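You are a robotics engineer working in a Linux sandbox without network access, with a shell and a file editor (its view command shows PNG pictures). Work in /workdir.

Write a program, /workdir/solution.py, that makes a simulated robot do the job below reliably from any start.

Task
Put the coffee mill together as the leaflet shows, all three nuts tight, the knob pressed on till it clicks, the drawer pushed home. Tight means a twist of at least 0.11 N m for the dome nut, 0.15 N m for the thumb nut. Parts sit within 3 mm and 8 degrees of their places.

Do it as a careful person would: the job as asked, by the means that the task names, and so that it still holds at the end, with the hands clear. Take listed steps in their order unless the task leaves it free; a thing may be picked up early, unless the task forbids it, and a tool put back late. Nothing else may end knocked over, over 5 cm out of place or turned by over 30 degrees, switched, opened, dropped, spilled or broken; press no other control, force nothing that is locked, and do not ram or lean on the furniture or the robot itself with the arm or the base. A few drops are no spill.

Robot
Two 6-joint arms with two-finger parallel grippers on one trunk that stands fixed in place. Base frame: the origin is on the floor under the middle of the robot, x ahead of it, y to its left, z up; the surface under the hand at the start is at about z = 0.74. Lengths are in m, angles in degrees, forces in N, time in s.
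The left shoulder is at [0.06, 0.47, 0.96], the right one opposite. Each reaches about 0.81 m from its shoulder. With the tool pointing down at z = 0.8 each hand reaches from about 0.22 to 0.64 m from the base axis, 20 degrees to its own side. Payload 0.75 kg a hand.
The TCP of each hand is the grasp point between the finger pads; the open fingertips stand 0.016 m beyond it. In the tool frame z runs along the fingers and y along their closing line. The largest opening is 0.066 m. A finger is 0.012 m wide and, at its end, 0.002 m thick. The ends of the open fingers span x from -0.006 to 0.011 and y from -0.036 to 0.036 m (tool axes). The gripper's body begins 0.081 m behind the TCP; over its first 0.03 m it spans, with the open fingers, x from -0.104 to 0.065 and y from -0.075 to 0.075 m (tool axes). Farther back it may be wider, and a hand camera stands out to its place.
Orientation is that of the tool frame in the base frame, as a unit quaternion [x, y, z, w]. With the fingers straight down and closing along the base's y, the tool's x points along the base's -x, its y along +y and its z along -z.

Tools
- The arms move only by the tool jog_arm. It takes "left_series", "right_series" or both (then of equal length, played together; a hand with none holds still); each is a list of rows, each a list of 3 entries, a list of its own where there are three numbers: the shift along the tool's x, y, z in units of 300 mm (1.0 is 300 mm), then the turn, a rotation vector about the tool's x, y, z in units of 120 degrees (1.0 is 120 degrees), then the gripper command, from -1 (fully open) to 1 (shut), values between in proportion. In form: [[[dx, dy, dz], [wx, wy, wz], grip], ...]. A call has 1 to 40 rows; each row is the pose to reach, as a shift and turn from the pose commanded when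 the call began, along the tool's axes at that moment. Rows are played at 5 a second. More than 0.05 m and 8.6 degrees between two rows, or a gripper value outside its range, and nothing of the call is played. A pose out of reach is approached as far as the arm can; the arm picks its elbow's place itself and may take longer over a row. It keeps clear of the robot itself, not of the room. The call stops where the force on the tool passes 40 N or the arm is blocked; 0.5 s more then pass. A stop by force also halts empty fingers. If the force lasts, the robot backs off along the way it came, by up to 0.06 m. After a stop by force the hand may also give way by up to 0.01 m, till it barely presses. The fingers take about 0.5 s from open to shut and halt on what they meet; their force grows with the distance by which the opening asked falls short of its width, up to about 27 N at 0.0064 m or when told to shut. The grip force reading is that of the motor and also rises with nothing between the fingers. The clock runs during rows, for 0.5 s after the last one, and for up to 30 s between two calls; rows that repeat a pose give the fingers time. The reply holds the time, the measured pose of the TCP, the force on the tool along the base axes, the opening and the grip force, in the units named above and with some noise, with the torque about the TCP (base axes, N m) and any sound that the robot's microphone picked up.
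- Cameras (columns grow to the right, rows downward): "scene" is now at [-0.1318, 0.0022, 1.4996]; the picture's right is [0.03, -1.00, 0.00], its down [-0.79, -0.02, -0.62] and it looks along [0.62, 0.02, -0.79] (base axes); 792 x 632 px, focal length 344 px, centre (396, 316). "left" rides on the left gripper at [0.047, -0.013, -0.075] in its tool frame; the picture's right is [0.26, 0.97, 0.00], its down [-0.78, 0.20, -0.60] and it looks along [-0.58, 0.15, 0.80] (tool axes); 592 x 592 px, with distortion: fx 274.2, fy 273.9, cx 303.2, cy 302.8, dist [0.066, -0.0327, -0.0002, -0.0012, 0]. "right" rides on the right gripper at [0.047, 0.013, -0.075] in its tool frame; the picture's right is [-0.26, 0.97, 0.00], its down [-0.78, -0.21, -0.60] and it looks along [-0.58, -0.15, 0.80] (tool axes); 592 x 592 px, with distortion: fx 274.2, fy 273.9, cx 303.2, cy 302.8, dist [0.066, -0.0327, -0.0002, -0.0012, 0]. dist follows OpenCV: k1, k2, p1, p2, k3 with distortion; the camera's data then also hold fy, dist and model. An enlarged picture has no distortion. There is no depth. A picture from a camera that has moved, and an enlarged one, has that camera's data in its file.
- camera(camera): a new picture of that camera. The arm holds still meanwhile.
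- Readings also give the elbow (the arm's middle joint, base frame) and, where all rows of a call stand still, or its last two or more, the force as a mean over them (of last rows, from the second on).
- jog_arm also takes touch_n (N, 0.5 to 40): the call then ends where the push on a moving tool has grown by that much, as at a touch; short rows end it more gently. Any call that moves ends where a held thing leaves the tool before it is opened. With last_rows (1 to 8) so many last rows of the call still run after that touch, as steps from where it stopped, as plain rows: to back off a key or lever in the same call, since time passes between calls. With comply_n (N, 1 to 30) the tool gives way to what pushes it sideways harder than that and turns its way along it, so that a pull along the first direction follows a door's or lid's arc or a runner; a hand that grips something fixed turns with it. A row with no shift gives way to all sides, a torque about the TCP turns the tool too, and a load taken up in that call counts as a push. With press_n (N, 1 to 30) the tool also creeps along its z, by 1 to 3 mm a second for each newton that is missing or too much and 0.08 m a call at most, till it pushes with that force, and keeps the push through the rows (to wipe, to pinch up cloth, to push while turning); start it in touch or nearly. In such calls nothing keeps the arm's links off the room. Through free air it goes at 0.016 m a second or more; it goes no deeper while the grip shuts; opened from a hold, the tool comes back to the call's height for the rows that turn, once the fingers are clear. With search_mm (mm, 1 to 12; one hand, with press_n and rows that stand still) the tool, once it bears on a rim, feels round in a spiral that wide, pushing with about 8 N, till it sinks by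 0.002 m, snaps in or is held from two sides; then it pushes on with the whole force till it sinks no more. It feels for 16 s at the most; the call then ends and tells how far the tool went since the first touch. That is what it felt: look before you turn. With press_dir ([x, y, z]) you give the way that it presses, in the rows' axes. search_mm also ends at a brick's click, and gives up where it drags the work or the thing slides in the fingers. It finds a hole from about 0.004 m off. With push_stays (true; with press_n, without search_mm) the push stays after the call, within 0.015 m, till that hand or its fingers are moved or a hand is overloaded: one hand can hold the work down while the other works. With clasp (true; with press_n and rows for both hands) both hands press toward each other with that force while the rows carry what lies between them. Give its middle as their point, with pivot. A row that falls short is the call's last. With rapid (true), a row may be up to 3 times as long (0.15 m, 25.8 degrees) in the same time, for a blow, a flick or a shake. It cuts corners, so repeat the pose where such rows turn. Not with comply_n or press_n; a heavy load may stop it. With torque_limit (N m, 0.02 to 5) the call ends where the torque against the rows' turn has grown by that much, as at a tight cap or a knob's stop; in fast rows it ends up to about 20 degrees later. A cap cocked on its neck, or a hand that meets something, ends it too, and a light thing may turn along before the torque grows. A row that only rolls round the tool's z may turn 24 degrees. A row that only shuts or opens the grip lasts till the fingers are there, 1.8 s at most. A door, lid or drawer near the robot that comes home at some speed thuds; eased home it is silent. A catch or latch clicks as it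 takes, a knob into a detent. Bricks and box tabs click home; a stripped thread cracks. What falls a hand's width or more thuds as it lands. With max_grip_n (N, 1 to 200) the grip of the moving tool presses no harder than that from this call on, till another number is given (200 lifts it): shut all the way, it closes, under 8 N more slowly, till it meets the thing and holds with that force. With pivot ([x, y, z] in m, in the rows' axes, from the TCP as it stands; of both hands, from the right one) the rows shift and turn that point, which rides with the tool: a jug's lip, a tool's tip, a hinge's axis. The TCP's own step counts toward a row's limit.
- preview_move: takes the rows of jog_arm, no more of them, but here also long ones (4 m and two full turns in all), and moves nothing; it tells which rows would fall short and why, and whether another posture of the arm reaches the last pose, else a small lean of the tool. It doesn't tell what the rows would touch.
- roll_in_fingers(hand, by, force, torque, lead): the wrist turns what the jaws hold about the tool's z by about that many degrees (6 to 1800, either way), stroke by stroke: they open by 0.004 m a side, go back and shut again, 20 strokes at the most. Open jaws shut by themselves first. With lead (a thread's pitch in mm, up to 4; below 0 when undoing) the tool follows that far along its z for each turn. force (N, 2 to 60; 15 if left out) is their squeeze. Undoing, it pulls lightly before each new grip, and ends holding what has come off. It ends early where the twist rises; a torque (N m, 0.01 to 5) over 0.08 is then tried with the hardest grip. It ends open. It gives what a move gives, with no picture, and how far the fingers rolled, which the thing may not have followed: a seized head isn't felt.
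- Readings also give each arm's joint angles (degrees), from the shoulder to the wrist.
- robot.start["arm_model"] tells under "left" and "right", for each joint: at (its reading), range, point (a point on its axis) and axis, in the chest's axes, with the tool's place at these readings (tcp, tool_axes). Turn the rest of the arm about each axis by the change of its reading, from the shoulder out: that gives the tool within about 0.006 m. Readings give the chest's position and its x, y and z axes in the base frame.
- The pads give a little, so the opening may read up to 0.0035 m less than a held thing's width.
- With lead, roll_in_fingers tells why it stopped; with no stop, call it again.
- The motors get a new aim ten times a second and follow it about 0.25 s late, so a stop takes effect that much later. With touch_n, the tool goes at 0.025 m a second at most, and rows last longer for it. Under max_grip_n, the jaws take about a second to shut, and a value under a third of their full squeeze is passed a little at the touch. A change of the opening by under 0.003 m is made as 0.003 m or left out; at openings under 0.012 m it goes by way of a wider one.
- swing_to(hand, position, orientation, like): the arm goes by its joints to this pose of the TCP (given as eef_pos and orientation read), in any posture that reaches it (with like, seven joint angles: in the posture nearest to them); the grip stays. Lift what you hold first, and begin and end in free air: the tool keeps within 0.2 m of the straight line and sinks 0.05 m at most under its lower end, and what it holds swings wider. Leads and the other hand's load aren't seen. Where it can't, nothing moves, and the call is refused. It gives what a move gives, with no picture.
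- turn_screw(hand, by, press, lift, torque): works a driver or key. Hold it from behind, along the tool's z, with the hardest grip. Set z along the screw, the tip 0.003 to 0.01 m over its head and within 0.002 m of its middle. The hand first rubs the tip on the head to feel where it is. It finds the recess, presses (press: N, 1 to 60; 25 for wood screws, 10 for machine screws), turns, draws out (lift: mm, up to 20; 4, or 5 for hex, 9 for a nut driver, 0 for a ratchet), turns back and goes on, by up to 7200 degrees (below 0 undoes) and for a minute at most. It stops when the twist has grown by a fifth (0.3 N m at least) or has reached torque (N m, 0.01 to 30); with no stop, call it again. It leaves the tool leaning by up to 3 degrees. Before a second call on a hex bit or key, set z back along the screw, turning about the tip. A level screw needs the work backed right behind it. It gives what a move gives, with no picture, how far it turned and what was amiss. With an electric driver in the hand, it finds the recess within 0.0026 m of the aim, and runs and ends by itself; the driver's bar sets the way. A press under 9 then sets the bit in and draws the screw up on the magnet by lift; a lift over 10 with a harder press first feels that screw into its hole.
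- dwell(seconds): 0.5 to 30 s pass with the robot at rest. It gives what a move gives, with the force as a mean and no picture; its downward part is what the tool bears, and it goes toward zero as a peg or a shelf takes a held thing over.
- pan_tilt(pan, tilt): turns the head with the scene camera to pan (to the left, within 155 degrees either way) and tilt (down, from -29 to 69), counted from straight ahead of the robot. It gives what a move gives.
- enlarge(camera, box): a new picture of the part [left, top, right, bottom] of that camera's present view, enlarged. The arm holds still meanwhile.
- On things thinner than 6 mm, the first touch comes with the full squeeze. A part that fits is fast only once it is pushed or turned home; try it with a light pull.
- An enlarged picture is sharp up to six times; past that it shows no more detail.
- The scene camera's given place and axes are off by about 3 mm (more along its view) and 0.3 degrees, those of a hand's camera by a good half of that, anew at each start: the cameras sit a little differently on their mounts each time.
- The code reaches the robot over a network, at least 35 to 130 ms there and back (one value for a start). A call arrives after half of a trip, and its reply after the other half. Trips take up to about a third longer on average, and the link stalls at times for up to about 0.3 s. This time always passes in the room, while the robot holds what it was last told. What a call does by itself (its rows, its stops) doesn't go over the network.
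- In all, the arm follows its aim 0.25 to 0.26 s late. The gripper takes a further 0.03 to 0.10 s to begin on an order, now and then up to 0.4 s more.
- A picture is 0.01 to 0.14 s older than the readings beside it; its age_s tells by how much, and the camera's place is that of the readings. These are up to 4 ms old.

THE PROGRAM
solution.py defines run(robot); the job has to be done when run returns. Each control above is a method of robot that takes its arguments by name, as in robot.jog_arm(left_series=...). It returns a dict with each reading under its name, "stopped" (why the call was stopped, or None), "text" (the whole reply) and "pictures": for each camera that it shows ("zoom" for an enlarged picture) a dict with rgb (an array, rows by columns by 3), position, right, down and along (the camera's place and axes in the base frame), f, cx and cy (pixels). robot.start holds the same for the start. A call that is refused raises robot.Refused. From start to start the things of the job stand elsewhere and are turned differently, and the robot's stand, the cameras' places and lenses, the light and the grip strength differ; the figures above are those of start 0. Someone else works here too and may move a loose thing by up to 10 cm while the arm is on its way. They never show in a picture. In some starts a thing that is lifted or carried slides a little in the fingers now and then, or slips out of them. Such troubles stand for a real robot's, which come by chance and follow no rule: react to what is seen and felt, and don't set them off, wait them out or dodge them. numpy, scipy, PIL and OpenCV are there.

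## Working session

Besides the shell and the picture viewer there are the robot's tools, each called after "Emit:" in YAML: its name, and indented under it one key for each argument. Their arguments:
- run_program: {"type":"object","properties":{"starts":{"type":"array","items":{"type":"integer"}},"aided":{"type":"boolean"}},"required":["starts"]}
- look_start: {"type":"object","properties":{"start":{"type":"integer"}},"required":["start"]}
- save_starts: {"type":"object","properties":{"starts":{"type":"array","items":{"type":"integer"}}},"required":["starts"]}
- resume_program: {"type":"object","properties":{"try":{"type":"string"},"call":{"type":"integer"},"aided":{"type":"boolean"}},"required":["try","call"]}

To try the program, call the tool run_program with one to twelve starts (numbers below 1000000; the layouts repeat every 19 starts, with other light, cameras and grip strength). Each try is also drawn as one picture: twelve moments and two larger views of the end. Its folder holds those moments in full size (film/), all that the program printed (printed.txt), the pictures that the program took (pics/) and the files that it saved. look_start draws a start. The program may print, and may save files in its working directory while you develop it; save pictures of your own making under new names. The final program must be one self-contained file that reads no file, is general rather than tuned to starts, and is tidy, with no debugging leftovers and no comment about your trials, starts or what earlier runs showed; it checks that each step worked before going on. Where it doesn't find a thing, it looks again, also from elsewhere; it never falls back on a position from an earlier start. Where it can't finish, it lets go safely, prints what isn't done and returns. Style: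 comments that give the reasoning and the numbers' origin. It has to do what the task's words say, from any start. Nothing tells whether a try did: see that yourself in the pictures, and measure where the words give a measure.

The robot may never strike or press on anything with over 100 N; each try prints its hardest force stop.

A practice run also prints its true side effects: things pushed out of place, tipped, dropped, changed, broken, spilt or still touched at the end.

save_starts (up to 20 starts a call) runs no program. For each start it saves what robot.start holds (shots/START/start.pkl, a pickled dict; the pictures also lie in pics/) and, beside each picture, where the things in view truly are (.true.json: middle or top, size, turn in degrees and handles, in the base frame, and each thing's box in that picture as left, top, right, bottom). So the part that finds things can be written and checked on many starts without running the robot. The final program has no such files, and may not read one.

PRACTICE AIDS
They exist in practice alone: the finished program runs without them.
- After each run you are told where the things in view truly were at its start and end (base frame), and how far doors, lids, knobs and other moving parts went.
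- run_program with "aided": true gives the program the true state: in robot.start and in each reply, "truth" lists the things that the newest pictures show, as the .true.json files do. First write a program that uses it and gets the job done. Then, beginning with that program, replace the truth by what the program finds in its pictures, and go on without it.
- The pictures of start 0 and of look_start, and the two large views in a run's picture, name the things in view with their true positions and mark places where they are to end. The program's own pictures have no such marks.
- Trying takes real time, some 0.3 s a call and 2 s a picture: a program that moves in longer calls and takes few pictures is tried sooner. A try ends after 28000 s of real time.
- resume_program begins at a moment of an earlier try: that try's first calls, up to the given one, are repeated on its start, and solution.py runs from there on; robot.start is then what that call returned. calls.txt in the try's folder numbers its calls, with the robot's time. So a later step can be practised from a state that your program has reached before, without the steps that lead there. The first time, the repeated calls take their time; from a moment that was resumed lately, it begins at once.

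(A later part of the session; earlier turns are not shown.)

```bash
cd /workdir; cat src/a_geom.py src/b_shape.py src/c_vision.py
```

```text
from collections import namedtuple
from itertools import combinations, product

import cv2
import numpy as np
from scipy.optimize import least_squares
from scipy.spatial import ConvexHull, KDTree
from scipy.spatial.transform import Rotation

MM = 0.001
DEG = np.pi / 180
UP = np.array([0.0, 0.0, 1.0])
TABLE = 0.74  # the height of the work surface, as the task gives it


class Trouble(Exception):
    """A step went wrong in a way that another look and another try may mend."""


# ---------------------------------------------------------------- geometry

def rot(vector):
    """Rotation matrix of a rotation vector."""
    return cv2.Rodrigues(np.asarray(vector, float))[0]


def rotvec(matrix):
    return Rotation.from_matrix(matrix[:3, :3]).as_rotvec()


def about(axis, angles):
    """Rotation matrices about the axis with that number, for any array of angles."""
    i, j = (axis + 1) % 3, (axis + 2) % 3
    out = np.zeros(np.shape(angles) + (3, 3))
    out[..., axis, axis] = 1
    out[..., i, i] = out[..., j, j] = np.cos(angles)
    out[..., j, i] = np.sin(angles)
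    out[..., i, j] = -out[..., j, i]
    return out


def pose(rotation=None, position=(0, 0, 0)):
    out = np.eye(4)
    if rotation is not None:
        out[:3, :3] = rotation[:3, :3]
    out[:3, 3] = position
    return out


def shift(x=0.0, y=0.0, z=0.0):
    return pose(None, (x, y, z))


def spin(x=0.0, y=0.0, z=0.0):
    return pose(rot((x, y, z)))


def standing(x, y, z, yaw=0.0):
    return pose(rot((0, 0, yaw)), (x, y, z))


def inv(p):
    return pose(p[:3, :3].T, -p[:3, :3].T @ p[:3, 3])


def carry(p, points):
    return np.asarray(points) @ p[:3, :3].T + p[:3, 3]


def nudged(p, six, pivot=None):
    """The pose shifted, and turned about the pivot or its own origin, along the outer axes."""
    turn = rot(six[3:6])
    pivot = p[:3, 3] if pivot is None else pivot
    return pose(turn @ p[:3, :3], turn @ (p[:3, 3] - pivot) + pivot + six[:3])


def offset(a, b):
    """The six numbers that nudge pose a into pose b."""
    return np.r_[b[:3, 3] - a[:3, 3], rotvec(b[:3, :3] @ a[:3, :3].T)]


def between(a, b, count):
    """Evenly spaced poses after a, up to b."""
    step = offset(a, b) / count
    return [nudged(a, step * (k + 1)) for k in range(count)]


def norm(v):
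    return float(np.linalg.norm(v))


def unit(v):
    return np.asarray(v, float) / max(norm(v), 1e-12)


def wrap(angle, period=2 * np.pi):
    return (angle + period / 2) % period - period / 2


def yaw_of(p):
    return float(np.arctan2(p[1, 0] - p[0, 1], p[0, 0] + p[1, 1]))


def lean_of(p):
    """Angle between a pose's z axis and the outer one."""
    return np.arccos(np.clip(p[..., 2, 2], -1, 1))


# ---------------------------------------------------------------- shapes

class Shape:
    """Model of a thing: the edges that a camera sees, and convex solids that tell what it hides
    and what it would bump into. The builders take millimetres; everything is kept in metres."""

    def __init__(self, step=0.5):
        self.step = step
        self.points, self.tangents = np.zeros((0, 3)), np.zeros((0, 3))
        self.frusta, self.solids = [], []
        self.corners, self.skin = np.zeros((0, 3)), np.zeros((0, 3))

    def _add(self, points, tangents):
        self.points = np.vstack([self.points, points * MM])
        self.tangents = np.vstack([self.tangents, tangents])
        return self

    def line(self, a, b):
        a, b = np.array(a, float), np.array(b, float)
        n = max(2, int(norm(b - a) / self.step))
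        t = (np.arange(n)[:, None] + 0.5) / n
        return self._add(a + t * (b - a), np.tile(unit(b - a), (n, 1)))

    def loop(self, *corners):
        for a, b in zip(corners, corners[1:] + corners[:1]):
            self.line(a, b)
        return self

    def rectangle(self, x0, x1, y0, y1, z):
        return self.loop((x0, y0, z), (x1, y0, z), (x1, y1, z), (x0, y1, z))

    def circle(self, radius, z, at=(0, 0)):
        a = np.linspace(0, 2 * np.pi, max(16, int(2 * np.pi * radius / self.step)), endpoint=False)
        ring = np.c_[at[0] + radius * np.cos(a), at[1] + radius * np.sin(a), np.full_like(a, z)]
        return self._add(ring, np.c_[-np.sin(a), np.cos(a), 0 * a])

    def solid(self, corners):
        corners = np.array(corners, float) * MM
        hull = ConvexHull(corners)
        self.solids.append(np.unique(hull.equations.round(6), axis=0))
        self.corners = np.vstack([self.corners, corners])
        self.low, self.high = self.corners.min(0), self.corners.max(0)
        self.middle = (self.low + self.high) / 2
        self.radius = np.linalg.norm(self.corners - self.middle, axis=1).max()
        # Points 6 mm apart on all edges are dense enough not to miss the 8 mm shaft.
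        edges = {pair for face in hull.simplices for pair in combinations(sorted(face), 2)}
        skin = np.vstack([self.skin, *(np.linspace(corners[a], corners[b], int(norm(corners[a] - corners[b]) / 0.006) + 2)
                                       for a, b in edges)])
        self.skin = skin[np.unique((skin / 0.003).round(), axis=0, return_index=True)[1]]
        return self

    def block(self, x0, x1, y0, y1, z0, z1):
        return self.solid(list(product((x0, x1), (y0, y1), (z0, z1))))

    def box(self, x0, x1, y0, y1, z0, z1):
        self.rectangle(x0, x1, y0, y1, z0).rectangle(x0, x1, y0, y1, z1)
        for x, y in product((x0, x1), (y0, y1)):
            self.line((x, y, z0), (x, y, z1))
        return self.block(x0, x1, y0, y1, z0, z1)

    def drum(self, r0, z0, r1, z1, at=(0, 0), rims=(True, True), wall=None):
        """A cylinder or a cut cone about a line along z; hollow if it has a wall."""
        for radius, z, drawn in ((r0, z0, rims[0]), (r1, z1, rims[1])):
            if drawn:
                self.circle(radius, z, at)
        self.frusta.append(np.array([r0, z0, r1, z1, *at]) * MM)
        angles = np.linspace(0, 2 * np.pi, 17)
        for sector in zip(angles, angles[1:]) if wall else [angles[1:]]:
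            self.solid([(at[0] + (r - inset) * np.cos(a), at[1] + (r - inset) * np.sin(a), z)
                        for r, z in ((r0, z0), (r1, z1)) for a in sector for inset in {0, wall or 0}])
        return self

    def outline(self, eye):
        """Points and tangents of the edges, with the flanks of round parts as seen from eye."""
        points, tangents = [self.points], [self.tangents]
        for r0, z0, r1, z1, x, y in self.frusta:
            dx, dy = eye[0] - x, eye[1] - y
            cosine = (r0 + (r1 - r0) * (eye[2] - z0) / (z1 - z0)) / max(np.hypot(dx, dy), 1e-9)
            if abs(cosine) < 1:
                n = max(2, int((z1 - z0) / (self.step * MM)))
                t = (np.arange(n)[:, None] + 0.5) / n
                for a in np.arctan2(dy, dx) + np.array([-1, 1]) * np.arccos(cosine):
                    low = np.array([x + r0 * np.cos(a), y + r0 * np.sin(a), z0])
                    high = np.array([x + r1 * np.cos(a), y + r1 * np.sin(a), z1])
                    points.append(low + t * (high - low))
                    tangents.append(np.tile(unit(high - low), (n, 1)))
        return np.vstack(points), np.vstack(tangents)

    def hides(self, eye, points, margin=-0.15 * MM):
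        """Which points lie behind one of the solids, grown by margin, as seen from eye."""
        rays = points - eye
        nearest = np.clip(rays @ (self.middle - eye) / (rays ** 2).sum(1), 0, 1)[:, None] * rays + eye
        unsure = np.flatnonzero(np.linalg.norm(nearest - self.middle, axis=1) < self.radius + abs(margin))
        hidden = np.zeros(len(points), bool)
        for planes in self.solids if len(unsure) else []:
            rate = rays[unsure] @ planes[:, :3].T
            t = (margin - planes[:, :3] @ eye - planes[:, 3]) / np.where(np.abs(rate) < 1e-12, 1e-12, rate)
            enter, leave = np.where(rate < 0, t, 0).max(1), np.where(rate > -1e-12, t, 1).min(1)
            hidden[unsure] |= enter < np.minimum(leave, 1)
        return hidden

    def distance(self, points, enough):
        """How far the nearest of the points is from the solids, up to enough; below 0 inside."""
        points = points[((points > self.low - max(enough, 0)) & (points < self.high + max(enough, 0))).all(1)]
        if not len(points):
            return enough
        return min(enough, *((points @ planes[:, :3].T + planes[:, 3]).max(1).min() for planes in self.solids))


def gap_between(pieces, others, enough):
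    """The least distance between two lists of (shape, pose), up to enough."""
    least = enough
    for (a, at), (b, bt) in product(pieces, others):
        if norm(carry(at, a.middle) - carry(bt, b.middle)) < a.radius + b.radius + least:
            least = b.distance(carry(inv(bt) @ at, a.skin), least)
            least = a.distance(carry(inv(at) @ bt, b.skin), least)
    return least


# ---------------------------------------------------------------- pictures

class Picture:
    """A picture without distortion. given is the camera's pose as told, pose as it is believed to be."""

    def __init__(self, data):
        self.rgb = np.ascontiguousarray(data["rgb"])
        self.f, self.centre = data["f"], np.array([data["cx"], data["cy"]], float)
        if data.get("dist") is not None:
            lens = np.array([[self.f, 0, self.centre[0]], [0, data["fy"], self.centre[1]], [0, 0, 1]])
            ideal = np.array([[self.f, 0, self.centre[0]], [0, self.f, self.centre[1]], [0, 0, 1]])
            self.rgb = cv2.undistort(self.rgb, lens, np.array(data["dist"]), None, ideal)
        # The given centre counts from the picture's corner, array indices from the first pixel's middle.
        self.centre = self.centre - 0.5
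        axes = np.array([data["right"], data["down"], data["along"]]).T
        self.pose = self.given = pose(Rotation.from_matrix(axes).as_matrix(), data["position"])
        self.size = np.array(self.rgb.shape[1::-1])
        self.fingers, self._slopes, self._maps = [], None, None

    def pixels(self, points):
        """Pixels of points that are given in the camera's frame."""
        return self.f * points[..., :2] / np.maximum(points[..., 2:], 1e-3) + self.centre

    def rays(self, pixels):
        flat = (np.asarray(pixels, float) - self.centre) / self.f
        return np.concatenate([flat, np.ones_like(flat[..., :1])], -1)

    def slopes(self):
        """Colour gradients along x and y, in units of the picture's grain."""
        if self._slopes is None:
            # A logarithm makes an edge in the shade count like one in the light.
            smooth = np.log(cv2.GaussianBlur(self.rgb.astype(np.float32), (0, 0), 1.0) + 25)
            grey = smooth.mean(2, keepdims=True)
            smooth = grey + 1.5 * (smooth - grey)
            gx, gy = cv2.Scharr(smooth, -1, 1, 0) / 32, cv2.Scharr(smooth, -1, 0, 1) / 32
            grain = max(np.median(np.sqrt((gx ** 2 + gy ** 2).sum(2))), 0.004)
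            self._slopes = gx / grain, gy / grain
        return self._slopes

    def edge_maps(self, blur):
        """For eight directions, how surely an edge with that normal runs near each pixel."""
        if self._maps is None:
            gx, gy = self.slopes()
            across = [np.sqrt(((gx * np.cos(a) + gy * np.sin(a)) ** 2).sum(2))
                      for a in np.arange(8, dtype=np.float32) * np.pi / 8]
            net = [np.maximum(across[k] - 1.2 * across[(k + 4) % 8] - 0.7, 0) for k in range(8)]
            self._maps = {0: np.array([n / (n + 3) for n in net], np.float32)}
        if blur not in self._maps:
            disc = cv2.getStructuringElement(cv2.MORPH_ELLIPSE, (2 * (blur // 2) + 1,) * 2)
            self._maps[blur] = np.array([cv2.GaussianBlur(cv2.dilate(m, disc), (0, 0), blur / 2)
                                         for m in self._maps[0]])
        return self._maps[blur]

    def profiles(self, pixels, normals, reach):
        """Edge strength along each normal, in half pixels from -reach to reach."""
        along = np.arange(-reach, reach + 0.25, 0.5)
        tangents = normals[:, ::-1] * [-1, 1]
        total = 0
        for side in (-2, 0, 2):
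            at = (pixels + side * tangents)[:, None] + along[None, :, None] * normals[:, None]
            at = at.astype(np.float32)
            gx, gy = (cv2.remap(g, at[..., 0], at[..., 1], cv2.INTER_LINEAR) for g in self.slopes())
            total = total + gx * normals[:, None, :1] + gy * normals[:, None, 1:]
        return along, np.sqrt((total ** 2).sum(2)) / 3


# ---------------------------------------------------------------- fitting

class Sight:
    """One shape in one picture. place(x) gives the shape's pose in the camera's frame for the
    unknowns x; screens lists (shape, place, margin) of the things that may hide it."""

    def __init__(self, picture, shape, place, screens=(), solid=True):
        self.picture, self.shape, self.place = picture, shape, place
        self.screens = [(shape, place, -0.15 * MM)] * solid + list(screens)
        self.support = 0.0

    def sample(self, x, most=400):
        """Choose the edge points that are in view for the unknowns x."""
        here = self.place(x)
        points, tangents = self.shape.outline(inv(here)[:3, 3])
        seen = carry(here, points)
        pixels = self.picture.pixels(seen)
        keep = (seen[:, 2] > 0.02) & (pixels > 4).all(1) & (pixels < self.picture.size - 5).all(1)
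        for shape, place, margin in self.screens:
            back = inv(place(x))
            keep[keep] = ~shape.hides(back[:3, 3], carry(back, seen[keep]), margin)
        index = np.flatnonzero(keep)
        # Points closer than 3 px tell the same thing twice.
        length = np.linalg.norm(self.picture.pixels(carry(here, points[index] + tangents[index] * MM))
                                - pixels[index], axis=1) * self.shape.step
        spacing = max(3.0, length.sum() / most)
        count = np.floor(np.cumsum(np.minimum(length / spacing, 1)) + 1e-6)
        index = index[np.diff(count, prepend=0) > 0]
        self.index = index
        self.points, self.tangents = points[index], tangents[index]

    def linearise(self, x, steps):
        """Pixels, normals, and the pixels' change for each of the steps of the unknowns."""
        here = self.place(x)
        pixels = self.picture.pixels(carry(here, self.points))
        along = self.picture.pixels(carry(here, self.points + self.tangents * 1e-4)) - pixels
        normals = along[:, ::-1] * [1, -1] / (np.linalg.norm(along, axis=1, keepdims=True) + 1e-12)
        rates = [self.picture.pixels(carry(self.place(x + 0.01 * step), self.points)) - pixels
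                 for step in steps]
        return pixels, normals, np.stack(rates, -1) * 100


def search(sights, x, steps, tries=3000):
    """Coarse fit: draw guesses some steps around x, keep those whose edges meet the picture's, draw closer."""
    rng = np.random.default_rng(0)
    parts = []
    for sight in sights:
        sight.sample(x, 150)
        if len(sight.points):
            pixels, normals, rates = sight.linearise(x, steps)
            bins = np.round(np.arctan2(normals[:, 1], normals[:, 0]) / (np.pi / 8)).astype(int) % 8
            parts.append((sight.picture, pixels, bins, rates.astype(np.float32)))
    if not parts:
        return x
    moment = sum(np.einsum("nik,nil->kl", r, r) for *_, r in parts) / sum(len(r) for *_, r in parts)
    guesses = rng.normal(size=(tries, len(steps))) * 1.2
    first = np.sqrt(np.trace(moment)) / 5
    for blur in [b for b in (16, 8, 4) if b <= 1.5 * first] + [2, 2, 0]:
        score = -0.004 * (guesses ** 2).sum(1)
        for picture, pixels, bins, rates in parts:
            at = np.rint(pixels + np.einsum("nik,gk->gni", rates, guesses.astype(np.float32))).astype(int)
            at = np.clip(at, 0, picture.size - 1)
            score += picture.edge_maps(blur)[bins, at[..., 1], at[..., 0]].sum(1) / sum(len(p[1]) for p in parts)
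        best = guesses[np.argsort(-score)[:tries // 30]]
        # New guesses move the edges by about half the blur, and far more in ways that hardly move them.
        scatter = np.linalg.inv(moment * len(steps) / max(blur * 0.7, 1.2) ** 2 + np.eye(len(steps)) * 4)
        guesses = np.repeat(best, 30, 0)
        guesses[np.arange(len(guesses)) % 30 > 0] += rng.multivariate_normal(
            np.zeros(len(steps)), scatter, len(best) * 29, method="cholesky")
    return x + best[0] @ steps


def refine(sights, x, spread, reaches=(5, 4, 3, 2, 2, 1.5)):
    """Fine fit: pull each edge point to the likeliest edge on its normal, by robust least squares.
    Returns the unknowns and their covariance, and leaves in each sight the share of its
    points that found an edge."""
    for reach in reaches:
        matrix, vector = np.eye(len(x)), -x / spread
        for sight in sights:
            sight.sample(x)
            sight.support = 0.0
            if len(sight.points) < 4:
                continue
            pixels, normals, rates = sight.linearise(x, np.diag(spread))
            along, strength = sight.picture.profiles(pixels, normals, 2 * reach)
            left, middle, right = strength[:, :-2], strength[:, 1:-1], strength[:, 2:]
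            merit = np.where((middle >= left) & (middle > right), np.maximum(middle - 1.2, 0), 0)
            merit = merit / (merit + 3) * np.exp(-0.5 * (along[1:-1] / reach) ** 2)
            pick = (np.arange(len(merit)), merit.argmax(1))
            bend = np.minimum(left[pick] - 2 * middle[pick] + right[pick], -1e-6)
            error = along[1:-1][pick[1]] + np.clip(0.25 * (left[pick] - right[pick]) / bend, -0.3, 0.3)
            weight = merit[pick] / (1 + (2 * error / reach) ** 2)
            sight.support = float(np.mean((merit[pick] > 0.15) & (np.abs(error) < 2)))
            sight.found = pixels + error[:, None] * normals, weight
            # Neighbours err alike, so a point counts as a measure good to only about 3 px.
            rows = np.einsum("ni,nik->nk", normals, rates) / 3
            matrix += rows.T @ (rows * weight[:, None])
            vector += rows.T @ (weight * error / 3)
        x = x + np.linalg.solve(matrix, vector) * spread
    return x, np.linalg.inv(matrix) * np.outer(spread, spread)
```

```bash
cd /workdir; cat src/d_parts.py src/e_arm.py
```

```text
# ---------------------------------------------------------------- the parts and the hand
# All sizes were measured by fitting these models to close pictures. Each part's origin is the
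# middle of its underside as it sits in the mill.

def case_shape():
    """x runs along the studs; the drawer's opening faces -y."""
    s = Shape(1.5).rectangle(-86, 86, -66, 66, 80).rectangle(-86, 86, -66, 66, 72.5)
    s.rectangle(-23.6, 23.6, -23.6, 23.6, 80).rectangle(-16, 16, -16, 16, 72).circle(10.3, 72.3)
    s.rectangle(-87.6, 87.6, -67.4, 67.4, 6.5).block(-87.6, 87.6, -67.4, 67.4, 0, 6.5)
    s.loop((-29, -62, 8), (-29, -62, 45), (29, -62, 45), (29, -62, 8)).block(-82, 82, -62, 62, 6.5, 72)
    for side in (-1, 1):
        s.block(23.6 * side, 86 * side, -66, 66, 72.5, 80).block(-25, 25, 23.6 * side, 66 * side, 72.5, 80)
        s.drum(3, 80, 3, 92, (70 * side, 0), (True, False)).circle(2.1, 93, (70 * side, 0))
        s.line((82 * side, -62, 8), (82 * side, -62, 72)).line((82 * side, 62, 8), (82 * side, 62, 72))
    return s


def cone_shape():
    s = Shape(0.7).drum(4, 0, 4, 12, rims=(True, False)).drum(13.9, 14.8, 6.85, 32.2).drum(3.95, 32.2, 3.95, 92.6)
    for a, b in product((-1, 1), repeat=2):
        s.line((2.8 * a, 0, 103), (2.8 * a, 2.4 * b, 103)).line((0, 2.8 * a, 103), (2.4 * b, 2.8 * a, 103))
        s.line((2.65 * a, 2.65 * b, 93.5), (2.65 * a, 2.65 * b, 102))
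    return s.block(-2.7, 2.7, -2.7, 2.7, 92.6, 102.7).drum(2.5, 103, 2.5, 111, rims=(False, False)).circle(1.6, 112)


def hopper_shape():
    """x runs along the ears, y along the bridge that carries the middle ring."""
    s = Shape(1.0).drum(25, 0, 25, 14, rims=(True, False)).drum(25, 14, 41, 38, rims=(False, True), wall=3.5)
    s.circle(37.5, 38).drum(11, 29, 11, 38, rims=(False, True)).circle(7.7, 38)
    for a, b in product((-1, 1), repeat=2):
        s.line((3.2 * a, 11 * b, 38), (3.2 * a, 36 * b, 38))
        s.line((24 * a, 10.5 * b, 3), (81 * a, 10.5 * b, 3)).line((24 * a, 10.5 * b, 0), (81 * a, 10.5 * b, 0))
        s.line((81 * a, 0, 3), (81 * a, 10.5 * b, 3))
    s.circle(4, 3, (70, 0)).circle(4, 3, (-70, 0))
    return s.block(-81, 81, -10.5, 10.5, 0, 3).block(-3.2, 3.2, -36, 36, 33, 38)


def crank_shape():
    """x runs from the hub to the pin."""
    s = Shape(0.7).box(-8.8, 8.8, -8.8, 8.8, 0, 10).rectangle(-3.5, 3.5, -3.5, 3.5, 10)
    s.box(8.8, 65, -5.3, 5.3, 0, 8).drum(8.7, 0, 8.7, 10, (72, 0))
    return s.drum(3.3, 10, 3.3, 23.5, (72, 0), (True, False)).circle(2.4, 25, (72, 0))


def drawer_shape():
    """The origin is under the back of the front panel; the box runs along +y."""
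    s = Shape(1.0).box(-28.3, 28.3, 0, 86.5, 0, 33).rectangle(-24.3, 24.3, 0, 82.5, 33)
    return s.box(-33, 33, -7.4, 0, 0, 40).block(-7, 7, -25, -7.4, 13, 27)


def knob_shape():
    s = Shape().drum(9.3, 0, 10, 14).drum(10, 14, 13.2, 18.7, rims=(False, False))
    return s.drum(13.2, 18.7, 14.2, 28, rims=(False, False)).drum(14.2, 28, 9.2, 34, rims=(False, True))


def finger_shape():
    """The finger on the tool's +y side, with y counted from its pad."""
    s = Shape(1.0).line((7.3, 0, 15.6), (-0.9, -0.1, 15.3)).line((-0.9, -0.1, 15.3), (-24.8, 6.5, -50.5))
    s.line((8.2, 3.2, 15.5), (16.4, 19.7, -24))
    s.solid([*product((-6, 11), (0, 3), (16,)), *product((-16, 17), (1, 20), (-24,)),
             *product((-27, 25), (6, 27), (-58,))])
    return s.block(-27, 25, 2, 30, -81, -58)


FINGER = finger_shape()
# The gripper's body as the task gives it, the hand camera before it and the wrist behind it.
HAND = Shape().block(-104, 65, -75, 75, -111, -81).block(32, 64, -28, 28, -81, -64).block(-104, 50, -50, 50, -230, -111)
FOREARM = Shape().block(-35, 35, -35, 35, -30, 310)  # from the elbow along z
PAD = np.array([2, 0, 11]) * MM  # the middle of the fingers' last centimetre

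ALL_ROUND = range(0, 360, 15)
TILTS = (-30, -15, 0, 10, 20, 30, 40, 48)  # beyond 48 degrees the gripper's body meets the table
STEEP_TILTS = range(-90, 91, 10)
Grip = namedtuple("Grip", "tool width cost")


def grips(site, width, turns=ALL_ROUND, tilts=TILTS, cost=0.0, pad=PAD):
    """Tool poses in a part's frame that put the pads on both sides of site (mm). The closing line is
    level: along y, turned about z. The fingers point down, tilted about that line. With the usual
    tilts the site is raised, so that the fingertips stay as high as they are when upright."""
    found = []
    for turn, tilt in product(turns, tilts):
        tool = spin(z=turn * DEG) @ spin(y=np.pi - tilt * DEG) @ shift(*-pad)
        dip = -carry(tool, FINGER.corners)[:, 2].min() - 5 * MM if tilts is TILTS else 0
        found.append(Grip(shift(*np.array(site) * MM + dip * UP) @ tool, width * MM, cost))
    return found


class Kind:
    """period is the turn about z after which the part is the same again, 0 if it is round."""

    def __init__(self, name, shape, period=0, holds=()):
        self.name, self.shape, self.period, self.grips = name, shape, period * DEG, holds
        self.tools = np.array([grip.tool for grip in holds])

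    def twins(self, p):
        """The poses that come to the same thing."""
        return [p @ spin(z=a) for a in np.arange(0, 2 * np.pi - 1e-6, self.period or 15 * DEG)]

    def nearest(self, goal, p):
        """The twin of goal that is least turned from p."""
        yaw = yaw_of(inv(goal) @ p)
        return goal @ spin(z=yaw - wrap(yaw, self.period) if self.period else yaw)


# The case is held between the wall of its recess and the long edge of its top.
CASE = Kind("case", case_shape(), 360,
            [grip for y in (-44.8, 44.8) for grip in grips((0, y, 79), 42.4, (0, 180))])
CONE = Kind("cone burr", cone_shape(), 90,
            grips((0, 0, 80), 7.8) + grips((0, 0, 55), 7.8, tilts=STEEP_TILTS, cost=1))
RING = Kind("ring burr", Shape(0.7).box(-23, 23, -23, 23, 0, 8).drum(20.7, 8, 20.7, 22).circle(17, 22), 90,
            grips((0, 0, 17), 41.4))
HOPPER = Kind("hopper", hopper_shape(), 180, grips((0, 0, 34), 22, (60, 75, 90, 105, 120, 240, 255, 270, 285, 300)))
# A nut is turned about the tool's z, so it has to be held on that axis.
ON_AXIS = PAD * [0, 1, 1]
THUMB_NUT = Kind("thumb nut", Shape().drum(7.2, 0, 7.2, 8, rims=(True, False)).drum(10.45, 8, 10.45, 22).circle(4.1, 22),
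                 holds=grips((0, 0, 16), 20.9, pad=ON_AXIS))
BUSH = Kind("bush", Shape().drum(6.9, 0, 6.9, 9, rims=(True, False)).drum(11, 9, 11, 18).circle(5.05, 18),
            holds=grips((0, 0, 15), 22))
SPRING = Kind("spring", Shape().drum(7.3, 1, 7.3, 14.5).circle(4.6, 15), holds=grips((0, 0, 10), 14.6))
COLLAR = Kind("collar", Shape().drum(15.7, 0, 15.7, 9).circle(5, 9),
              holds=grips((0, 0, 7), 31.4))
CRANK = Kind("crank", crank_shape(), 360, grips((0, 0, 7), 17.6, (0, 180)))
DOME_NUT = Kind("dome nut", Shape().drum(12, 0, 12, 9.5).drum(12, 9.5, 11, 13, rims=(False, True)).block(-4, 4, -4, 4, 13, 15),
                holds=grips((0, 0, 7.5), 24, pad=ON_AXIS))
KNOB = Kind("knob", knob_shape(), holds=grips((0, 0, 25), 28.4, tilts=STEEP_TILTS))
DRAWER = Kind("drawer", drawer_shape(), 360, grips((0, 24, 25), 56.6, (90, 270)))
# What only stands in the way: the block that the parts came on, with its pegs, and the leaflet.
BLOCK = Kind("parts block", Shape(1.5).box(-70, 70, -24, 24, 0, 14).block(-60, 60, -5, 5, 14, 24), 180)
LEAFLET = Kind("leaflet", Shape(4).solid([(x, *yz) for x in (-210, 210) for yz in ((-96, 0), (30, 265), (96, 0))]), 360)


# ---------------------------------------------------------------- arms

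class Linkage:
    """Kinematics of one arm: waist, shoulder, elbow and a ball wrist (roll, pitch, roll)."""

    JOINTS = [0, 1, 3, 4, 5, 6]  # the third of the seven readings is a dummy

    def __init__(self, model, chest):
        at = np.array(model["at"]) * DEG
        points = np.array(model["point"]) + chest
        self.shoulder = points[1]
        self.upper = norm(points[3] - points[1])
        self.fore = norm(points[5] - points[3])
        self.hand = norm(np.array(model["tcp"]) + chest - points[5])
        # The upper arm is cranked forward by this angle.
        self.crank = np.arctan2(norm((points[3] - points[1])[:2]), (points[3] - points[1])[2]) - at[1]
        # The left arm counts its turning joints the other way round.
        way = np.sign(model["axis"][0][2])
        self.signs = np.array([way, 1, 1, way, 1, way])
        self.limits = np.array(model["range"])[self.JOINTS].T * DEG

    def frames(self, q):
        """Poses of the forearm, from the elbow along z, and of the tool."""
        q = q * self.signs
        waist = rot((0, 0, q[0]))
        elbow = self.shoulder + waist @ rot((0, q[1] + self.crank, 0))[:, 2] * self.upper
        fore = waist @ rot((0, q[1] + q[2], 0))
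        tool = fore @ rot((0, 0, q[3])) @ rot((0, q[4], 0)) @ rot((0, 0, q[5]))
        return pose(fore, elbow), pose(tool, elbow + fore[:, 2] * self.fore + tool[:, 2] * self.hand)

    def forward(self, q):
        return self.frames(q)[1]

    def inverse(self, tools):
        """Joint angles for any array of tool poses, elbow up and forearm least rolled; NaN out of reach."""
        x, y, z = np.moveaxis(tools[..., :3, 3] - tools[..., :3, 2] * self.hand - self.shoulder, -1, 0)
        span = np.sqrt(x * x + y * y + z * z)
        span = np.where((span > 0.1) & (span < self.upper + self.fore), span, np.nan)
        lift = np.arccos((self.upper ** 2 + span ** 2 - self.fore ** 2) / (2 * self.upper * span))
        elbow = np.arccos((span ** 2 - self.upper ** 2 - self.fore ** 2) / (2 * self.upper * self.fore)) + self.crank
        waist, shoulder = np.arctan2(y, x), np.arctan2(np.hypot(x, y), z) - lift - self.crank
        rest = about(1, -shoulder - elbow) @ about(2, -waist) @ tools[..., :3, :3]
        roll = wrap(np.arctan2(rest[..., 1, 2], rest[..., 0, 2]), np.pi)
        rest = about(2, -roll) @ rest
        pitch, turn = np.arctan2(rest[..., 0, 2], rest[..., 2, 2]), np.arctan2(rest[..., 1, 0], rest[..., 1, 1])
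        return np.stack([waist, shoulder, elbow, roll, pitch, turn], -1) * self.signs

    def margin(self, q):
        """How far the posture is from the joints' ends, a stretched elbow and a straight wrist. Near a
        straight wrist the robot may choose the posture with the forearm turned over."""
        ends = np.minimum(q - self.limits[0], self.limits[1] - q).min(-1) - 3 * DEG
        return np.min([ends, q[..., 2] - self.crank - 6 * DEG, q[..., 4] - 12 * DEG, 85 * DEG - abs(q[..., 3])], 0)


class Arm:
    """One arm. pose and posture are the true ones, as far as the calibration knows them."""

    ROW_SHIFT, ROW_TURN = 0.045, 8 * DEG  # just under the robot's limits for one row
    OPEN = 0.066
    SHOULDER = np.array([0, -1, 0, 0, 0, 0])  # the change of posture that raises the whole arm
    # How far the command has to lead each joint before it follows, backward and forward
    # (measured by stepping each joint). The shoulder also sags under the arm's weight.
    STICKING = np.array([[-0.12, -2.0, -0.6, -0.15, -0.3, -0.15], [0.12, -0.35, 0.05, 0.1, 0.1, 0.15]]) * DEG
    FIRM = 8  # N; in a free descent the joints' friction alone reads as 4 to 7 N
    parent = None

    def __init__(self, robot, side):
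        start = robot.start
        self.robot, self.side = robot, side
        self.links = Linkage(start["arm_model"][side], np.array(start["chest position"]))
        self.zero = np.zeros(6)  # true joint angles less the read ones
        self.note(start)
        self.command, self.opening = self.read.copy(), self.OPEN
        self.lens = Picture(start["pictures"][side])
        self.given_mount = inv(self.read) @ self.lens.given
        self.mount = self.fit_mount(self.lens)

    def fit_mount(self, picture):
        """The camera's true place on the hand, from the fingers' edges. It is given about 2 mm off."""
        spread = np.array([2 * MM] * 3 + [0.17 * DEG] * 3)
        sights = [Sight(picture, FINGER, lambda x, at=at: inv(nudged(self.given_mount, x)) @ at, solid=False)
                  for _, at in self.pieces(np.eye(4), self.gap)[:2]]
        return nudged(self.given_mount, refine(sights, search(sights, np.zeros(6), np.diag(spread)), spread)[0])

    def note(self, reply):
        side = self.side
        self.joints = np.array(reply[side + "_joint angles"])[Linkage.JOINTS] * DEG
        self.gap, self.force = reply[side + "_finger_gap"], np.array(reply[side + "_wrist_force"])
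        self.torque = np.array(reply[side + "_torque"])
        self.stopped, self.text = reply["stopped"], reply["text"]
        self.settle(pose(Rotation.from_quat(reply[side + "_orientation"]).as_matrix(), reply[side + "_eef_pos"]))

    def settle(self, read):
        self.read = read
        self.pose = self.local = self.corrected(read, self.joints, self.zero)
        # The pose is given more finely than the joint angles.
        exact, rough = self.links.inverse(self.pose), self.joints + self.zero
        self.posture = exact if np.abs(exact - rough).max() < DEG else rough

    def corrected(self, read, joints, zero):
        return self.links.forward(joints + zero) @ inv(self.links.forward(joints)) @ read

    @staticmethod
    def pieces(tool, gap):
        """The fingers and the hand, as (shape, pose)."""
        return [(FINGER, tool @ np.diag([1, side, 1, 1]) @ shift(y=gap / 2)) for side in (1, -1)] + [(HAND, tool)]

    def strain(self, tools):
        """How awkward each tool pose is; infinite out of reach. The arm errs most along the line from
        its shoulder, the more the farther it is stretched, so the jaws had best close across that line."""
        q = self.links.inverse(tools) - self.zero
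        bend = q[..., 2] - self.links.crank
        strain = (np.maximum(50 * DEG - bend, 0) / (25 * DEG)) ** 2 + (q[..., 3] / (50 * DEG)) ** 2 \
            + (np.maximum(35 * DEG - q[..., 4], 0) / (20 * DEG)) ** 2 + (q[..., 5] / (110 * DEG)) ** 2
        return np.where(self.links.margin(q) > 8 * DEG, strain, np.inf)

    def reach(self, tool):
        q = self.links.inverse(tool)
        if not self.links.margin(q - self.zero) > 0:
            raise Trouble(f"the {self.side} hand cannot reach there")
        return q

    # -------- moves

    def play(self, commands, **options):
        """Send commanded poses, adding rows where a step is too long. Tells whether all were played."""
        poses = []
        for goal in commands:
            last = poses[-1] if poses else self.command
            step = offset(last, goal)
            poses += between(last, goal, int(max(norm(step[:3]) / self.ROW_SHIFT, norm(step[3:]) / self.ROW_TURN)) + 1)
        grip = float(np.clip(1 - 2 * self.opening / self.OPEN, -1, 1))
        for first in range(0, len(poses), 40):
            batch = poses[first:first + 40]
            moves = [inv(self.command) @ p for p in batch]
            rows = [[(m[:3, 3] / 0.3).tolist(), (rotvec(m) / (120 * DEG)).tolist(), grip] for m in moves]
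            self.note(self.robot.jog_arm(**{self.side + "_series": rows}, **options))
            self.command = batch[-1]
            if self.stopped or "out of reach" in self.text:
                self.command = self.read.copy()
                return False
        return True

    def aim(self, command):
        """A short step to a commanded pose. It scatters by 0.1 mm where a jogged row scatters by 0.4 mm."""
        try:
            self.note(self.robot.swing_to(
                hand=self.side, position=command[:3, 3].tolist(), like=np.insert(self.links.inverse(command) / DEG, 2, 0).tolist(),
                orientation=Rotation.from_matrix(command[:3, :3]).as_quat().tolist()))
        except self.robot.Refused as refusal:
            print('refused', refusal)  # dev
            return self.play([command])
        self.command = self.read.copy() if self.stopped else command
        return not self.stopped

    def follow(self, postures, speed=0.2):
        """Pass through the postures, setting off and arriving gently: the soft joints would swing."""
        postures = np.array([self.posture, *postures])
        poses = [self.links.forward(q) for q in postures]
        steps = [offset(a, b) for a, b in zip(poses, poses[1:])]
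        # A turn of one radian takes as long as 0.28 m of way.
        length = np.r_[0, np.cumsum([max(norm(s[:3]), 0.28 * norm(s[3:]), 1e-6) for s in steps])]
        rows = int(length[-1] / speed * 5) + 4
        pace = np.minimum(np.minimum(np.arange(rows) + 0.5, rows - np.arange(rows) - 0.5), 3.5)
        marks = np.r_[0, np.cumsum(pace)] / pace.sum() * length[-1]
        path = np.array([np.interp(marks, length, joint) for joint in postures.T]).T
        change = np.diff(path, axis=0)
        share = np.minimum(np.abs(change) / np.abs(change).max(1, keepdims=True).clip(1e-9) * 5, 1)
        lead = np.where(change > 0, self.STICKING[1], self.STICKING[0]) * share
        if not self.play([self.links.forward(q) for q in path[1:] + lead - self.zero]):
            raise Trouble(f"the {self.side} arm was stopped on its way ({self.stopped})")

    def line(self, goal, speed=0.1):
        """Go straight to a tool pose, or as far toward it as the arm reaches."""
        postures = self.links.inverse(np.array(between(self.pose, goal, 12)))
        self.follow(postures[np.cumprod(self.links.margin(postures - self.zero) > 0) > 0], speed)

    def rise(self, height):
        self.line(shift(z=height) @ self.pose)

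    def set_opening(self, opening):
        self.opening = min(opening, self.OPEN)
        self.play([self.command])

    def push(self, way):
        """How far the command is ahead of the tool along way: friction, and what the tool presses on."""
        return (self.command[:3, 3] - self.read[:3, 3]) @ way

    def miss(self, goal, point):
        """What is missing for a point of the tool to be where it is at the goal."""
        return carry(goal, point) - carry(self.pose, point)

    def step(self, move, turn, point):
        """A short step of a point of the tool. A joint that turns back first sticks. The shoulder sticks
        for up to 2 degrees, so it waits instead, and the wrist makes up for it by a slight tilt. The waist
        sticks for 0.1 degrees either way, which is added."""
        here, changes = self.links.forward(self.posture), self.posture + 1e-4 * np.eye(6)
        rates = np.array([offset(here @ shift(*point), self.links.forward(q) @ shift(*point)) for q in changes]).T / 1e-4
        # 0.1 mm off the place counts as much as 0.5 degrees of tilt.
        weights = np.repeat([1 / (0.1 * MM), 1 / (0.5 * DEG)], 3)
        rates, wanted = rates * weights[:, None], np.r_[move, turn] * weights
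        change = np.linalg.solve(rates, wanted)
        if change[1] < 0 and move[2] < -0.5 * MM:
            change = np.linalg.lstsq(rates * (1 + self.SHOULDER), wanted, rcond=None)[0]
        command, way = self.links.inverse(self.command), np.sign(change[0])
        slack = max(0.08 * DEG - way * (command - self.links.inverse(self.read))[0], 0)
        change[0] += way * slack * min(abs(change[0]) / (0.03 * DEG), 1)
        return self.aim(self.links.forward(command + change))

    def creep(self, goal, point=PAD, way=-UP, fine=18 * MM, pace=2 * MM, gain=0.5, exact=np.inf):
        """Bring a point of the tool to its place at the goal along way, and tell how far short it stopped.

        The arm is only exact while it keeps going one way in even steps, so the last, fine part of the
        way goes at that pace. Each step mends a share (gain) of the sideways miss. On the last 3 mm the
        steps shorten while that miss is more than exact."""
        lefts = []
        for count in range(80):
            miss = self.miss(goal, point)
            left = miss @ way
            across, turn = miss - left * way, offset(self.pose, goal)[3:]
            print('   creep', (miss / MM).round(1), (offset(self.pose, goal)[3:] / DEG).round(1), 'lead', (self.command[:3, 3] - self.read[:3, 3]) / MM, 'f', self.force)  # dev
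            waiting = left < 3 * MM and norm(across) > exact and left > -MM
            if left < 0.4 * pace and not waiting:
                break
            lefts.append((left, self.push(way)))
            # Something is in the way when the command runs ahead while the tool stands still.
            if self.force @ -way > self.FIRM and any(
                    old - left < 1.2 * MM and lefts[-1][1] - push > 2.5 * MM for old, push in lefts[-5:]):
                break
            if left > fine + 6 * MM:
                move = way * min(left - fine, 18 * MM) + 0.9 * across
                pivot = self.command[:3, 3] + self.pose[:3, :3] @ point
                moved = self.play(between(self.command, nudged(self.command, np.r_[move, 0.8 * turn], pivot), 2))
            else:
                moved = self.step(way * (0.6 * MM if waiting else pace) + gain * across, 0.8 * gain * turn, point)
            if not moved:
                break
        return self.miss(goal, point) @ way
```

```bash
cd /workdir; cat src/f_bench.py src/h_hands.py
```

```text
# ---------------------------------------------------------------- what the robot knows

class Thing:
    """A thing on the table, in a hand or in the mill. local is its pose in its parent's frame."""

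    def __init__(self, kind, local=None):
        self.kind, self.local, self.parent = kind, local, None

    @property
    def pose(self):
        return self.local if self.parent is None else self.parent.pose @ self.local

    @property
    def piece(self):
        return self.kind.shape, self.pose

    @property
    def corners(self):
        return carry(self.pose, self.kind.shape.corners)

    def attach(self, parent):
        self.local = self.pose if parent is None else inv(parent.pose) @ self.pose
        self.parent = parent

    def rides_on(self, other):
        return self is other or self.parent is other or isinstance(self.parent, Thing) and self.parent.rides_on(other)


class Doubt:
    """How far a thing may be from where it is believed: shifts in mm and turns in degrees about
    the pivot, all in its parent's frame."""

    def __init__(self, thing, shifts, turns, pivot=None):
        self.thing, self.pivot = thing, pivot
        six = np.r_[np.ones(3) * shifts * MM, np.ones(3) * turns * DEG]
        self.axes, self.spread = np.eye(6)[six > 0], six[six > 0]

    def local(self, x):
        return nudged(self.thing.local, x @ self.axes, self.pivot)


class Bench:
    """The things and the arms: measures them, and moves the arms clear of them."""

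    # The robot's own platform overhangs the table, and a wall stands close on its right.
    PLATFORM_X, PLATFORM_Z, WALL_Y = 0.185, 0.83, -0.6

    def __init__(self, robot):
        self.robot = robot
        self.arms = [Arm(robot, side) for side in ("left", "right")]
        self.things = []

    @property
    def placed(self):
        return [thing for thing in self.things if thing.local is not None]

    def other(self, arm):
        return self.arms[arm is self.arms[0]]

    # -------- measuring

    def snap(self, arm, points=None):
        """A picture by the hand camera, enlarged round the points if there are any."""
        if points is None:
            picture = Picture(self.robot.camera(camera=arm.side)["pictures"][arm.side])
        else:
            pixels = arm.lens.pixels(carry(inv(arm.pose @ arm.mount), points))
            # Enlarging by more than six shows no more detail.
            size = int(np.clip(np.ptp(pixels, axis=0).max() + 16, arm.lens.size[0] / 6, arm.lens.size[0]))
            corner = np.clip((pixels.min(0) + pixels.max(0) - size) / 2, 0, arm.lens.size - size).astype(int)
            box = [*corner.tolist(), *(corner + size).tolist()]
            picture = Picture(self.robot.enlarge(camera=arm.side, box=box)["pictures"]["zoom"])
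        arm.settle(picture.given @ inv(arm.given_mount))
        picture.pose, picture.fingers = arm.pose @ arm.mount, arm.pieces(arm.pose, arm.gap)[:2]
        return picture

    def measure(self, pictures, doubts):
        """Fit the doubted things, with all that rides on them, to the pictures. Tells for each of them
        what share of its edges was found."""
        ends = np.cumsum([len(doubt.spread) for doubt in doubts])
        slots = {doubt.thing: (doubt, slice(end - len(doubt.spread), end)) for doubt, end in zip(doubts, ends)}
        spread = np.concatenate([doubt.spread for doubt in doubts])

        def where(thing, x):
            local = slots[thing][0].local(x[slots[thing][1]]) if thing in slots else thing.local
            return local if thing.parent is None else where(thing.parent, x) @ local

        sights = {thing: [] for thing in self.placed if any(thing.rides_on(root) for root in slots)}
        for picture in pictures:
            back = inv(picture.pose)
            places = {thing: lambda x, thing=thing, back=back: back @ where(thing, x) for thing in self.placed}
            hands = [(shape, lambda x, at=back @ at: at, 0.3 * MM) for shape, at in picture.fingers]
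            for thing, own in sights.items():
                screens = [(t.kind.shape, place, 0.4 * MM) for t, place in places.items() if t is not thing]
                own.append(Sight(picture, thing.kind.shape, places[thing], screens + hands))
        x = np.zeros(len(spread))
        for root, (_, slot) in slots.items():
            riders = [sight for thing, own in sights.items() if thing.rides_on(root) for sight in own]
            x = search(riders, x, np.diag(spread)[slot])
        x, _ = refine(sum(sights.values(), []), x, spread)
        self.fitted(pictures, sights, x, slots)  # dev
        for thing, (doubt, slot) in slots.items():
            thing.local = doubt.local(x[slot])
        return {thing: np.average([s.support for s in own], weights=[len(s.points) + 1e-6 for s in own])
                for thing, own in sights.items()}

    # -------- keeping clear

    def obstacles(self, *but):
        return [thing.piece for thing in self.placed if not any(thing.rides_on(other) for other in but)]

    def clearance(self, arm, q, gap, obstacles, enough):
        """Room round an arm with its load: to the table, and to everything else."""
        forearm, tool = arm.links.frames(q)
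        pieces = arm.pieces(tool, gap) + [(FOREARM, forearm)]
        pieces += [(thing.kind.shape, tool @ thing.local) for thing in self.things if thing.parent is arm]
        x, y, z = np.vstack([carry(at, shape.corners) for shape, at in pieces]).T
        room = min(np.maximum(x - self.PLATFORM_X, z - self.PLATFORM_Z).min(), y.min() - self.WALL_Y, enough)
        return z.min() - TABLE, gap_between(pieces, obstacles, room)

    def travel(self, arm, tool, alone=True):
        """Take an arm to a tool pose by its joints, raised as far as it takes to pass over everything.
        It always ends by lowering, which leaves the shoulder ready for a descent."""
        other = self.other(arm)
        if alone and norm(other.pose[:3, 3] - self.parking(other)[:3, 3]) > 0.05:
            self.park(other)
        first, last = arm.posture, arm.reach(tool)
        obstacles = self.obstacles(arm) + other.pieces(other.pose, other.gap)

        def leg(a, b, wanted):
            path = np.linspace(a, b, int(np.abs((b - a) * [1, 1, 1, 0.5, 0.5, 0.25]).max() / DEG / 3) + 2)
            return list(path[1:]) if all(room(q) > wanted for q in path) else None

        def room(q):
            return min(self.clearance(arm, q, arm.gap, obstacles, 0.03))

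        # On the way across, the arm may be up to 20 mm off its path.
        for wanted in (0.025, 0.012):
            for rises in sorted(product((0, 8, 16, 26), (4, 10, 18, 26)), key=sum):
                a, b = first + arm.SHOULDER * rises[0] * DEG, last + arm.SHOULDER * rises[1] * DEG
                legs = [leg(a, b, wanted)]
                if legs[0]:
                    legs = [leg(first, a, min(wanted, room(first) - 0.004)), *legs, leg(b, last, min(wanted, room(last) - 0.004))]
                if all(legs):
                    return arm.follow(sum(legs, []))
        raise Trouble(f"no free way for the {arm.side} arm")

    def retreat(self, arm, least=0.02):
        """Go straight up till the hand and its load are well clear of everything."""
        obstacles = self.obstacles(arm)
        for height in np.arange(least, 0.17, 0.01):
            q = arm.links.inverse(shift(z=height) @ arm.pose)
            if np.isnan(q).any() or min(self.clearance(arm, q, arm.gap, obstacles, 0.02)) >= 0.02:
                break
        arm.rise(height)

    @staticmethod
    def parking(arm):
        """High up beside the work, where the hand hides nothing from the scene camera."""
        return standing(0.4, 0.43 * np.sign(arm.links.shoulder[1]), TABLE + 0.31) @ spin(y=np.pi)

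    def park(self, arm):
        self.travel(arm, self.parking(arm), alone=False)

    def viewpoint(self, arm, point, distance, turn=0.0, tilt=20 * DEG):
        """A tool pose that points at point from a distance, with its azimuth about turn off the
        line from the shoulder and about that tilt."""
        way = point - arm.links.shoulder
        wishes = sorted(product(np.arange(-90, 91, 15) * DEG, np.arange(-20, 61, 10) * DEG),
                        key=lambda w: 0.5 * (w[0] - turn) ** 2 + (w[1] - tilt) ** 2)
        obstacles = self.obstacles(arm)
        for azimuth, lean in wishes:
            tool = standing(*point, np.arctan2(way[1], way[0]) + azimuth) @ spin(y=np.pi - lean) @ shift(z=-distance)
            if arm.strain(tool) < 2.5 and min(self.clearance(arm, arm.reach(tool), arm.OPEN, obstacles, 0.05)) > 0.04:
                return tool
        return None

    # -------- calibration

    def calibrate(self, case):
        """The joints read up to a few degrees wrong, by the same amount throughout. Each hand looks at
        the case from three sides; the offsets are those that make all views agree that it stands
        level on the table, near where the scene camera saw it."""
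        seen, views = case.local, []
        for arm in self.arms:
            count = 0
            for turn, tilt in ((0, 25), (45, 15), (-45, 30), (0, 10), (20, 40)):
                tool = self.viewpoint(arm, carry(case.local, [0, 0, 0.08]), 0.15, turn * DEG, tilt * DEG)
                if count == 3 or tool is None:
                    break
                self.travel(arm, tool)
                picture, before = self.snap(arm), case.local
                wrist = carry(arm.pose, [0, 0, -arm.links.hand])
                doubt = Doubt(case, 4, 1.0, carry(before, [0, 0, 0.08])) if count else Doubt(case, 6, 3, wrist)
                support = self.measure([picture], [doubt])[case]
                found, case.local = inv(arm.pose) @ case.local, before
                if support > 0.6:
                    count += 1
                    views.append((arm, arm.read, arm.joints, found))
                    case.local = self.solve_offsets(views, seen)
            if count < 2:
                raise Trouble(f"the {arm.side} camera does not make out the case")

    def solve_offsets(self, views, seen):
        def case_at(x):
            return nudged(seen, np.r_[x[12:14], 0, 0, 0, x[14]])

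        def errors(x):
            zeros = dict(zip(self.arms, x[:12].reshape(2, 6)))
            misses = [offset(case_at(x), arm.corrected(read, joints, zeros[arm]) @ found)
                      for arm, read, joints, found in views]
            # A view is good to about 1 mm and 0.35 degrees.
            return np.r_[x / spread, np.ravel(np.array(misses) / ([MM] * 3 + [0.35 * DEG] * 3))]

        spread = np.r_[np.tile([0.5, 0.5, 0.5, 3, 3, 3], 2) * DEG, 5 * MM, 5 * MM, DEG]
        result = least_squares(errors, np.zeros(15), x_scale=spread, loss="soft_l1", f_scale=2)
        print('calib', (result.x[:12] / DEG).round(2), (result.x[12:14] / MM).round(1), result.fun[15:].reshape(-1, 6)[-1].round(1))  # dev
        for arm, zero in zip(self.arms, result.x[:12].reshape(2, 6)):
            arm.zero = zero
            arm.settle(arm.read)
        return case_at(result.x)


# ---------------------------------------------------------------- picking and putting

Plan = namedtuple("Plan", "arm grip goal cost")
HOVER = 0.045  # a descent this long lets the arm settle on its line, and the camera sees past the part


class Hands:
    """Chooses how to hold a thing, picks it up and puts it down."""

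    def __init__(self, bench):
        self.bench = bench

    @staticmethod
    def effort(arm, tools, height):
        """Strain at the tool poses and above them, and a charge for tilting the hand."""
        strain = np.maximum(arm.strain(tools), arm.strain(shift(z=height) @ tools))
        return strain + ((np.pi - lean_of(tools)) / (40 * DEG)) ** 2

    def room(self, arm, tool, width, height, obstacles, least=1.5 * MM):
        """The widest of two openings with which the hand can come down on a tool pose, else None."""
        for spare in (16 * MM, 8 * MM)[width == CASE.grips[0].width:]:
            gap = min(width + spare, arm.OPEN)
            rooms = (self.bench.clearance(arm, arm.links.inverse(shift(z=z) @ tool), gap, obstacles, 0.01)
                     for z in np.r_[0, 0.008, np.arange(0.02, height, 0.02), height])
            if all(table > least - MM and rest > least for table, rest in rooms):
                return gap
        return None

    def plan(self, thing, start, goals, height=HOVER, upright=False, limit=np.inf, alone=False):
        """The easiest way to take a thing from start to one of the goals in one grip, or None.
        height is how far above the goal the descent begins; upright asks for no tilt."""
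        kind, goals = thing.kind, np.array(goals)
        extra = np.array([grip.cost for grip in kind.grips])
        if upright:
            extra[lean_of(kind.tools) < np.pi - DEG] = np.inf
        costs = np.array([self.effort(arm, start @ kind.tools, HOVER) + extra
                          + self.effort(arm, goals[:, None] @ kind.tools, height) for arm in self.bench.arms])
        others, known = [] if alone else self.bench.obstacles(thing, *self.bench.arms), {}

        def free(arm, place, grip, height):
            tool = place @ grip.tool
            key = (arm, *tool.round(4).flat)
            if key not in known:
                known[key] = self.room(arm, tool, grip.width, height, others + [(kind.shape, place)]) is not None
            return known[key]

        for index in np.argsort(costs, axis=None)[:np.count_nonzero(costs < limit)]:
            a, n, g = np.unravel_index(index, costs.shape)
            arm, grip = self.bench.arms[a], kind.grips[g]
            if free(arm, start, grip, HOVER) and free(arm, goals[n], grip, height):
                return Plan(arm, grip, goals[n], costs[a, n, g])
        return None

    def close_look(self, arm, thing):
        """Measure a thing on the table in this arm's own frame."""
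        if thing.kind is CASE:
            doubt, picture = Doubt(thing, 4, (0.6, 0.6, 1.5)), self.bench.snap(arm)
        else:
            margin = np.array(list(product((-1, 1), (-1, 1), (0,)))) * 0.01
            picture = self.bench.snap(arm, (thing.corners[:, None] + margin).reshape(-1, 3))
            turning = thing.kind.period or lean_of(thing.pose) > 30 * DEG
            doubt = Doubt(thing, (5, 5, 1.5), (0.5, 0.5, 5 if turning else 0), thing.corners.mean(0))
        if self.bench.measure([picture], [doubt])[thing] < 0.5:
            raise Trouble(f"the {thing.kind.name} is not where it was seen")

    def pick(self, thing, plan):
        """Close the jaws on a thing."""
        arm, grip = plan.arm, plan.grip
        arm.opening = arm.OPEN
        for _ in range(3):
            aimed = thing.pose @ grip.tool
            self.bench.travel(arm, shift(z=HOVER) @ aimed)
            self.close_look(arm, thing)
            change = offset(aimed, thing.pose @ grip.tool)
            if norm(change[:2]) < 8 * MM and norm(change[3:]) < 10 * DEG:
                break
        tool = thing.pose @ grip.tool
        arm.reach(tool)
        opening = self.room(arm, tool, grip.width, HOVER, self.bench.obstacles(), least=-2 * MM)
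        if opening is None:
            raise Trouble(f"no room for the fingers round the {thing.kind.name}")
        arm.opening = opening
        if arm.creep(tool, fine=12 * MM, pace=2.5 * MM) > 3 * MM:
            raise Trouble(f"the fingers met something above the {thing.kind.name}")
        miss = inv(tool) @ arm.pose
        print('pick', thing.kind.name, arm.side, 'miss', (miss[:3, 3] / MM).round(1), (rotvec(miss) / DEG).round(1))  # dev
        arm.set_opening(0.0)
        print('gap', arm.gap, grip.width)  # dev
        # The pads give, so the opening reads up to 3.5 mm less than the width.
        if not -5 * MM < arm.gap - grip.width < 2 * MM:
            raise Trouble(f"the jaws missed the {thing.kind.name}")
        thing.attach(arm)
        if thing.kind is not CASE:
            # The jaws have drawn the part into their middle.
            thing.local = shift(y=-carry(thing.local @ grip.tool, PAD)[1]) @ thing.local

    def release(self, thing, parent=None):
        """Open as wide as there is room for, because the arm swings by 4 mm as it starts upward."""
        arm = thing.parent
        thing.attach(parent)
        others = self.bench.obstacles(thing)
        arm.set_opening(arm.gap + next((spare for spare in (24 * MM, 16 * MM) if self.bench.clearance(
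            arm, arm.posture, arm.gap + spare, others, 0.01)[1] > 3 * MM), 10 * MM))
        self.bench.retreat(arm, HOVER)

    def held_doubt(self, thing):
        """A held thing can slide along the pads and swing about the closing line."""
        return Doubt(thing, (1.5, 0.5, 1.5), (1, 3, 2 if thing.kind.period else 0), PAD)
```

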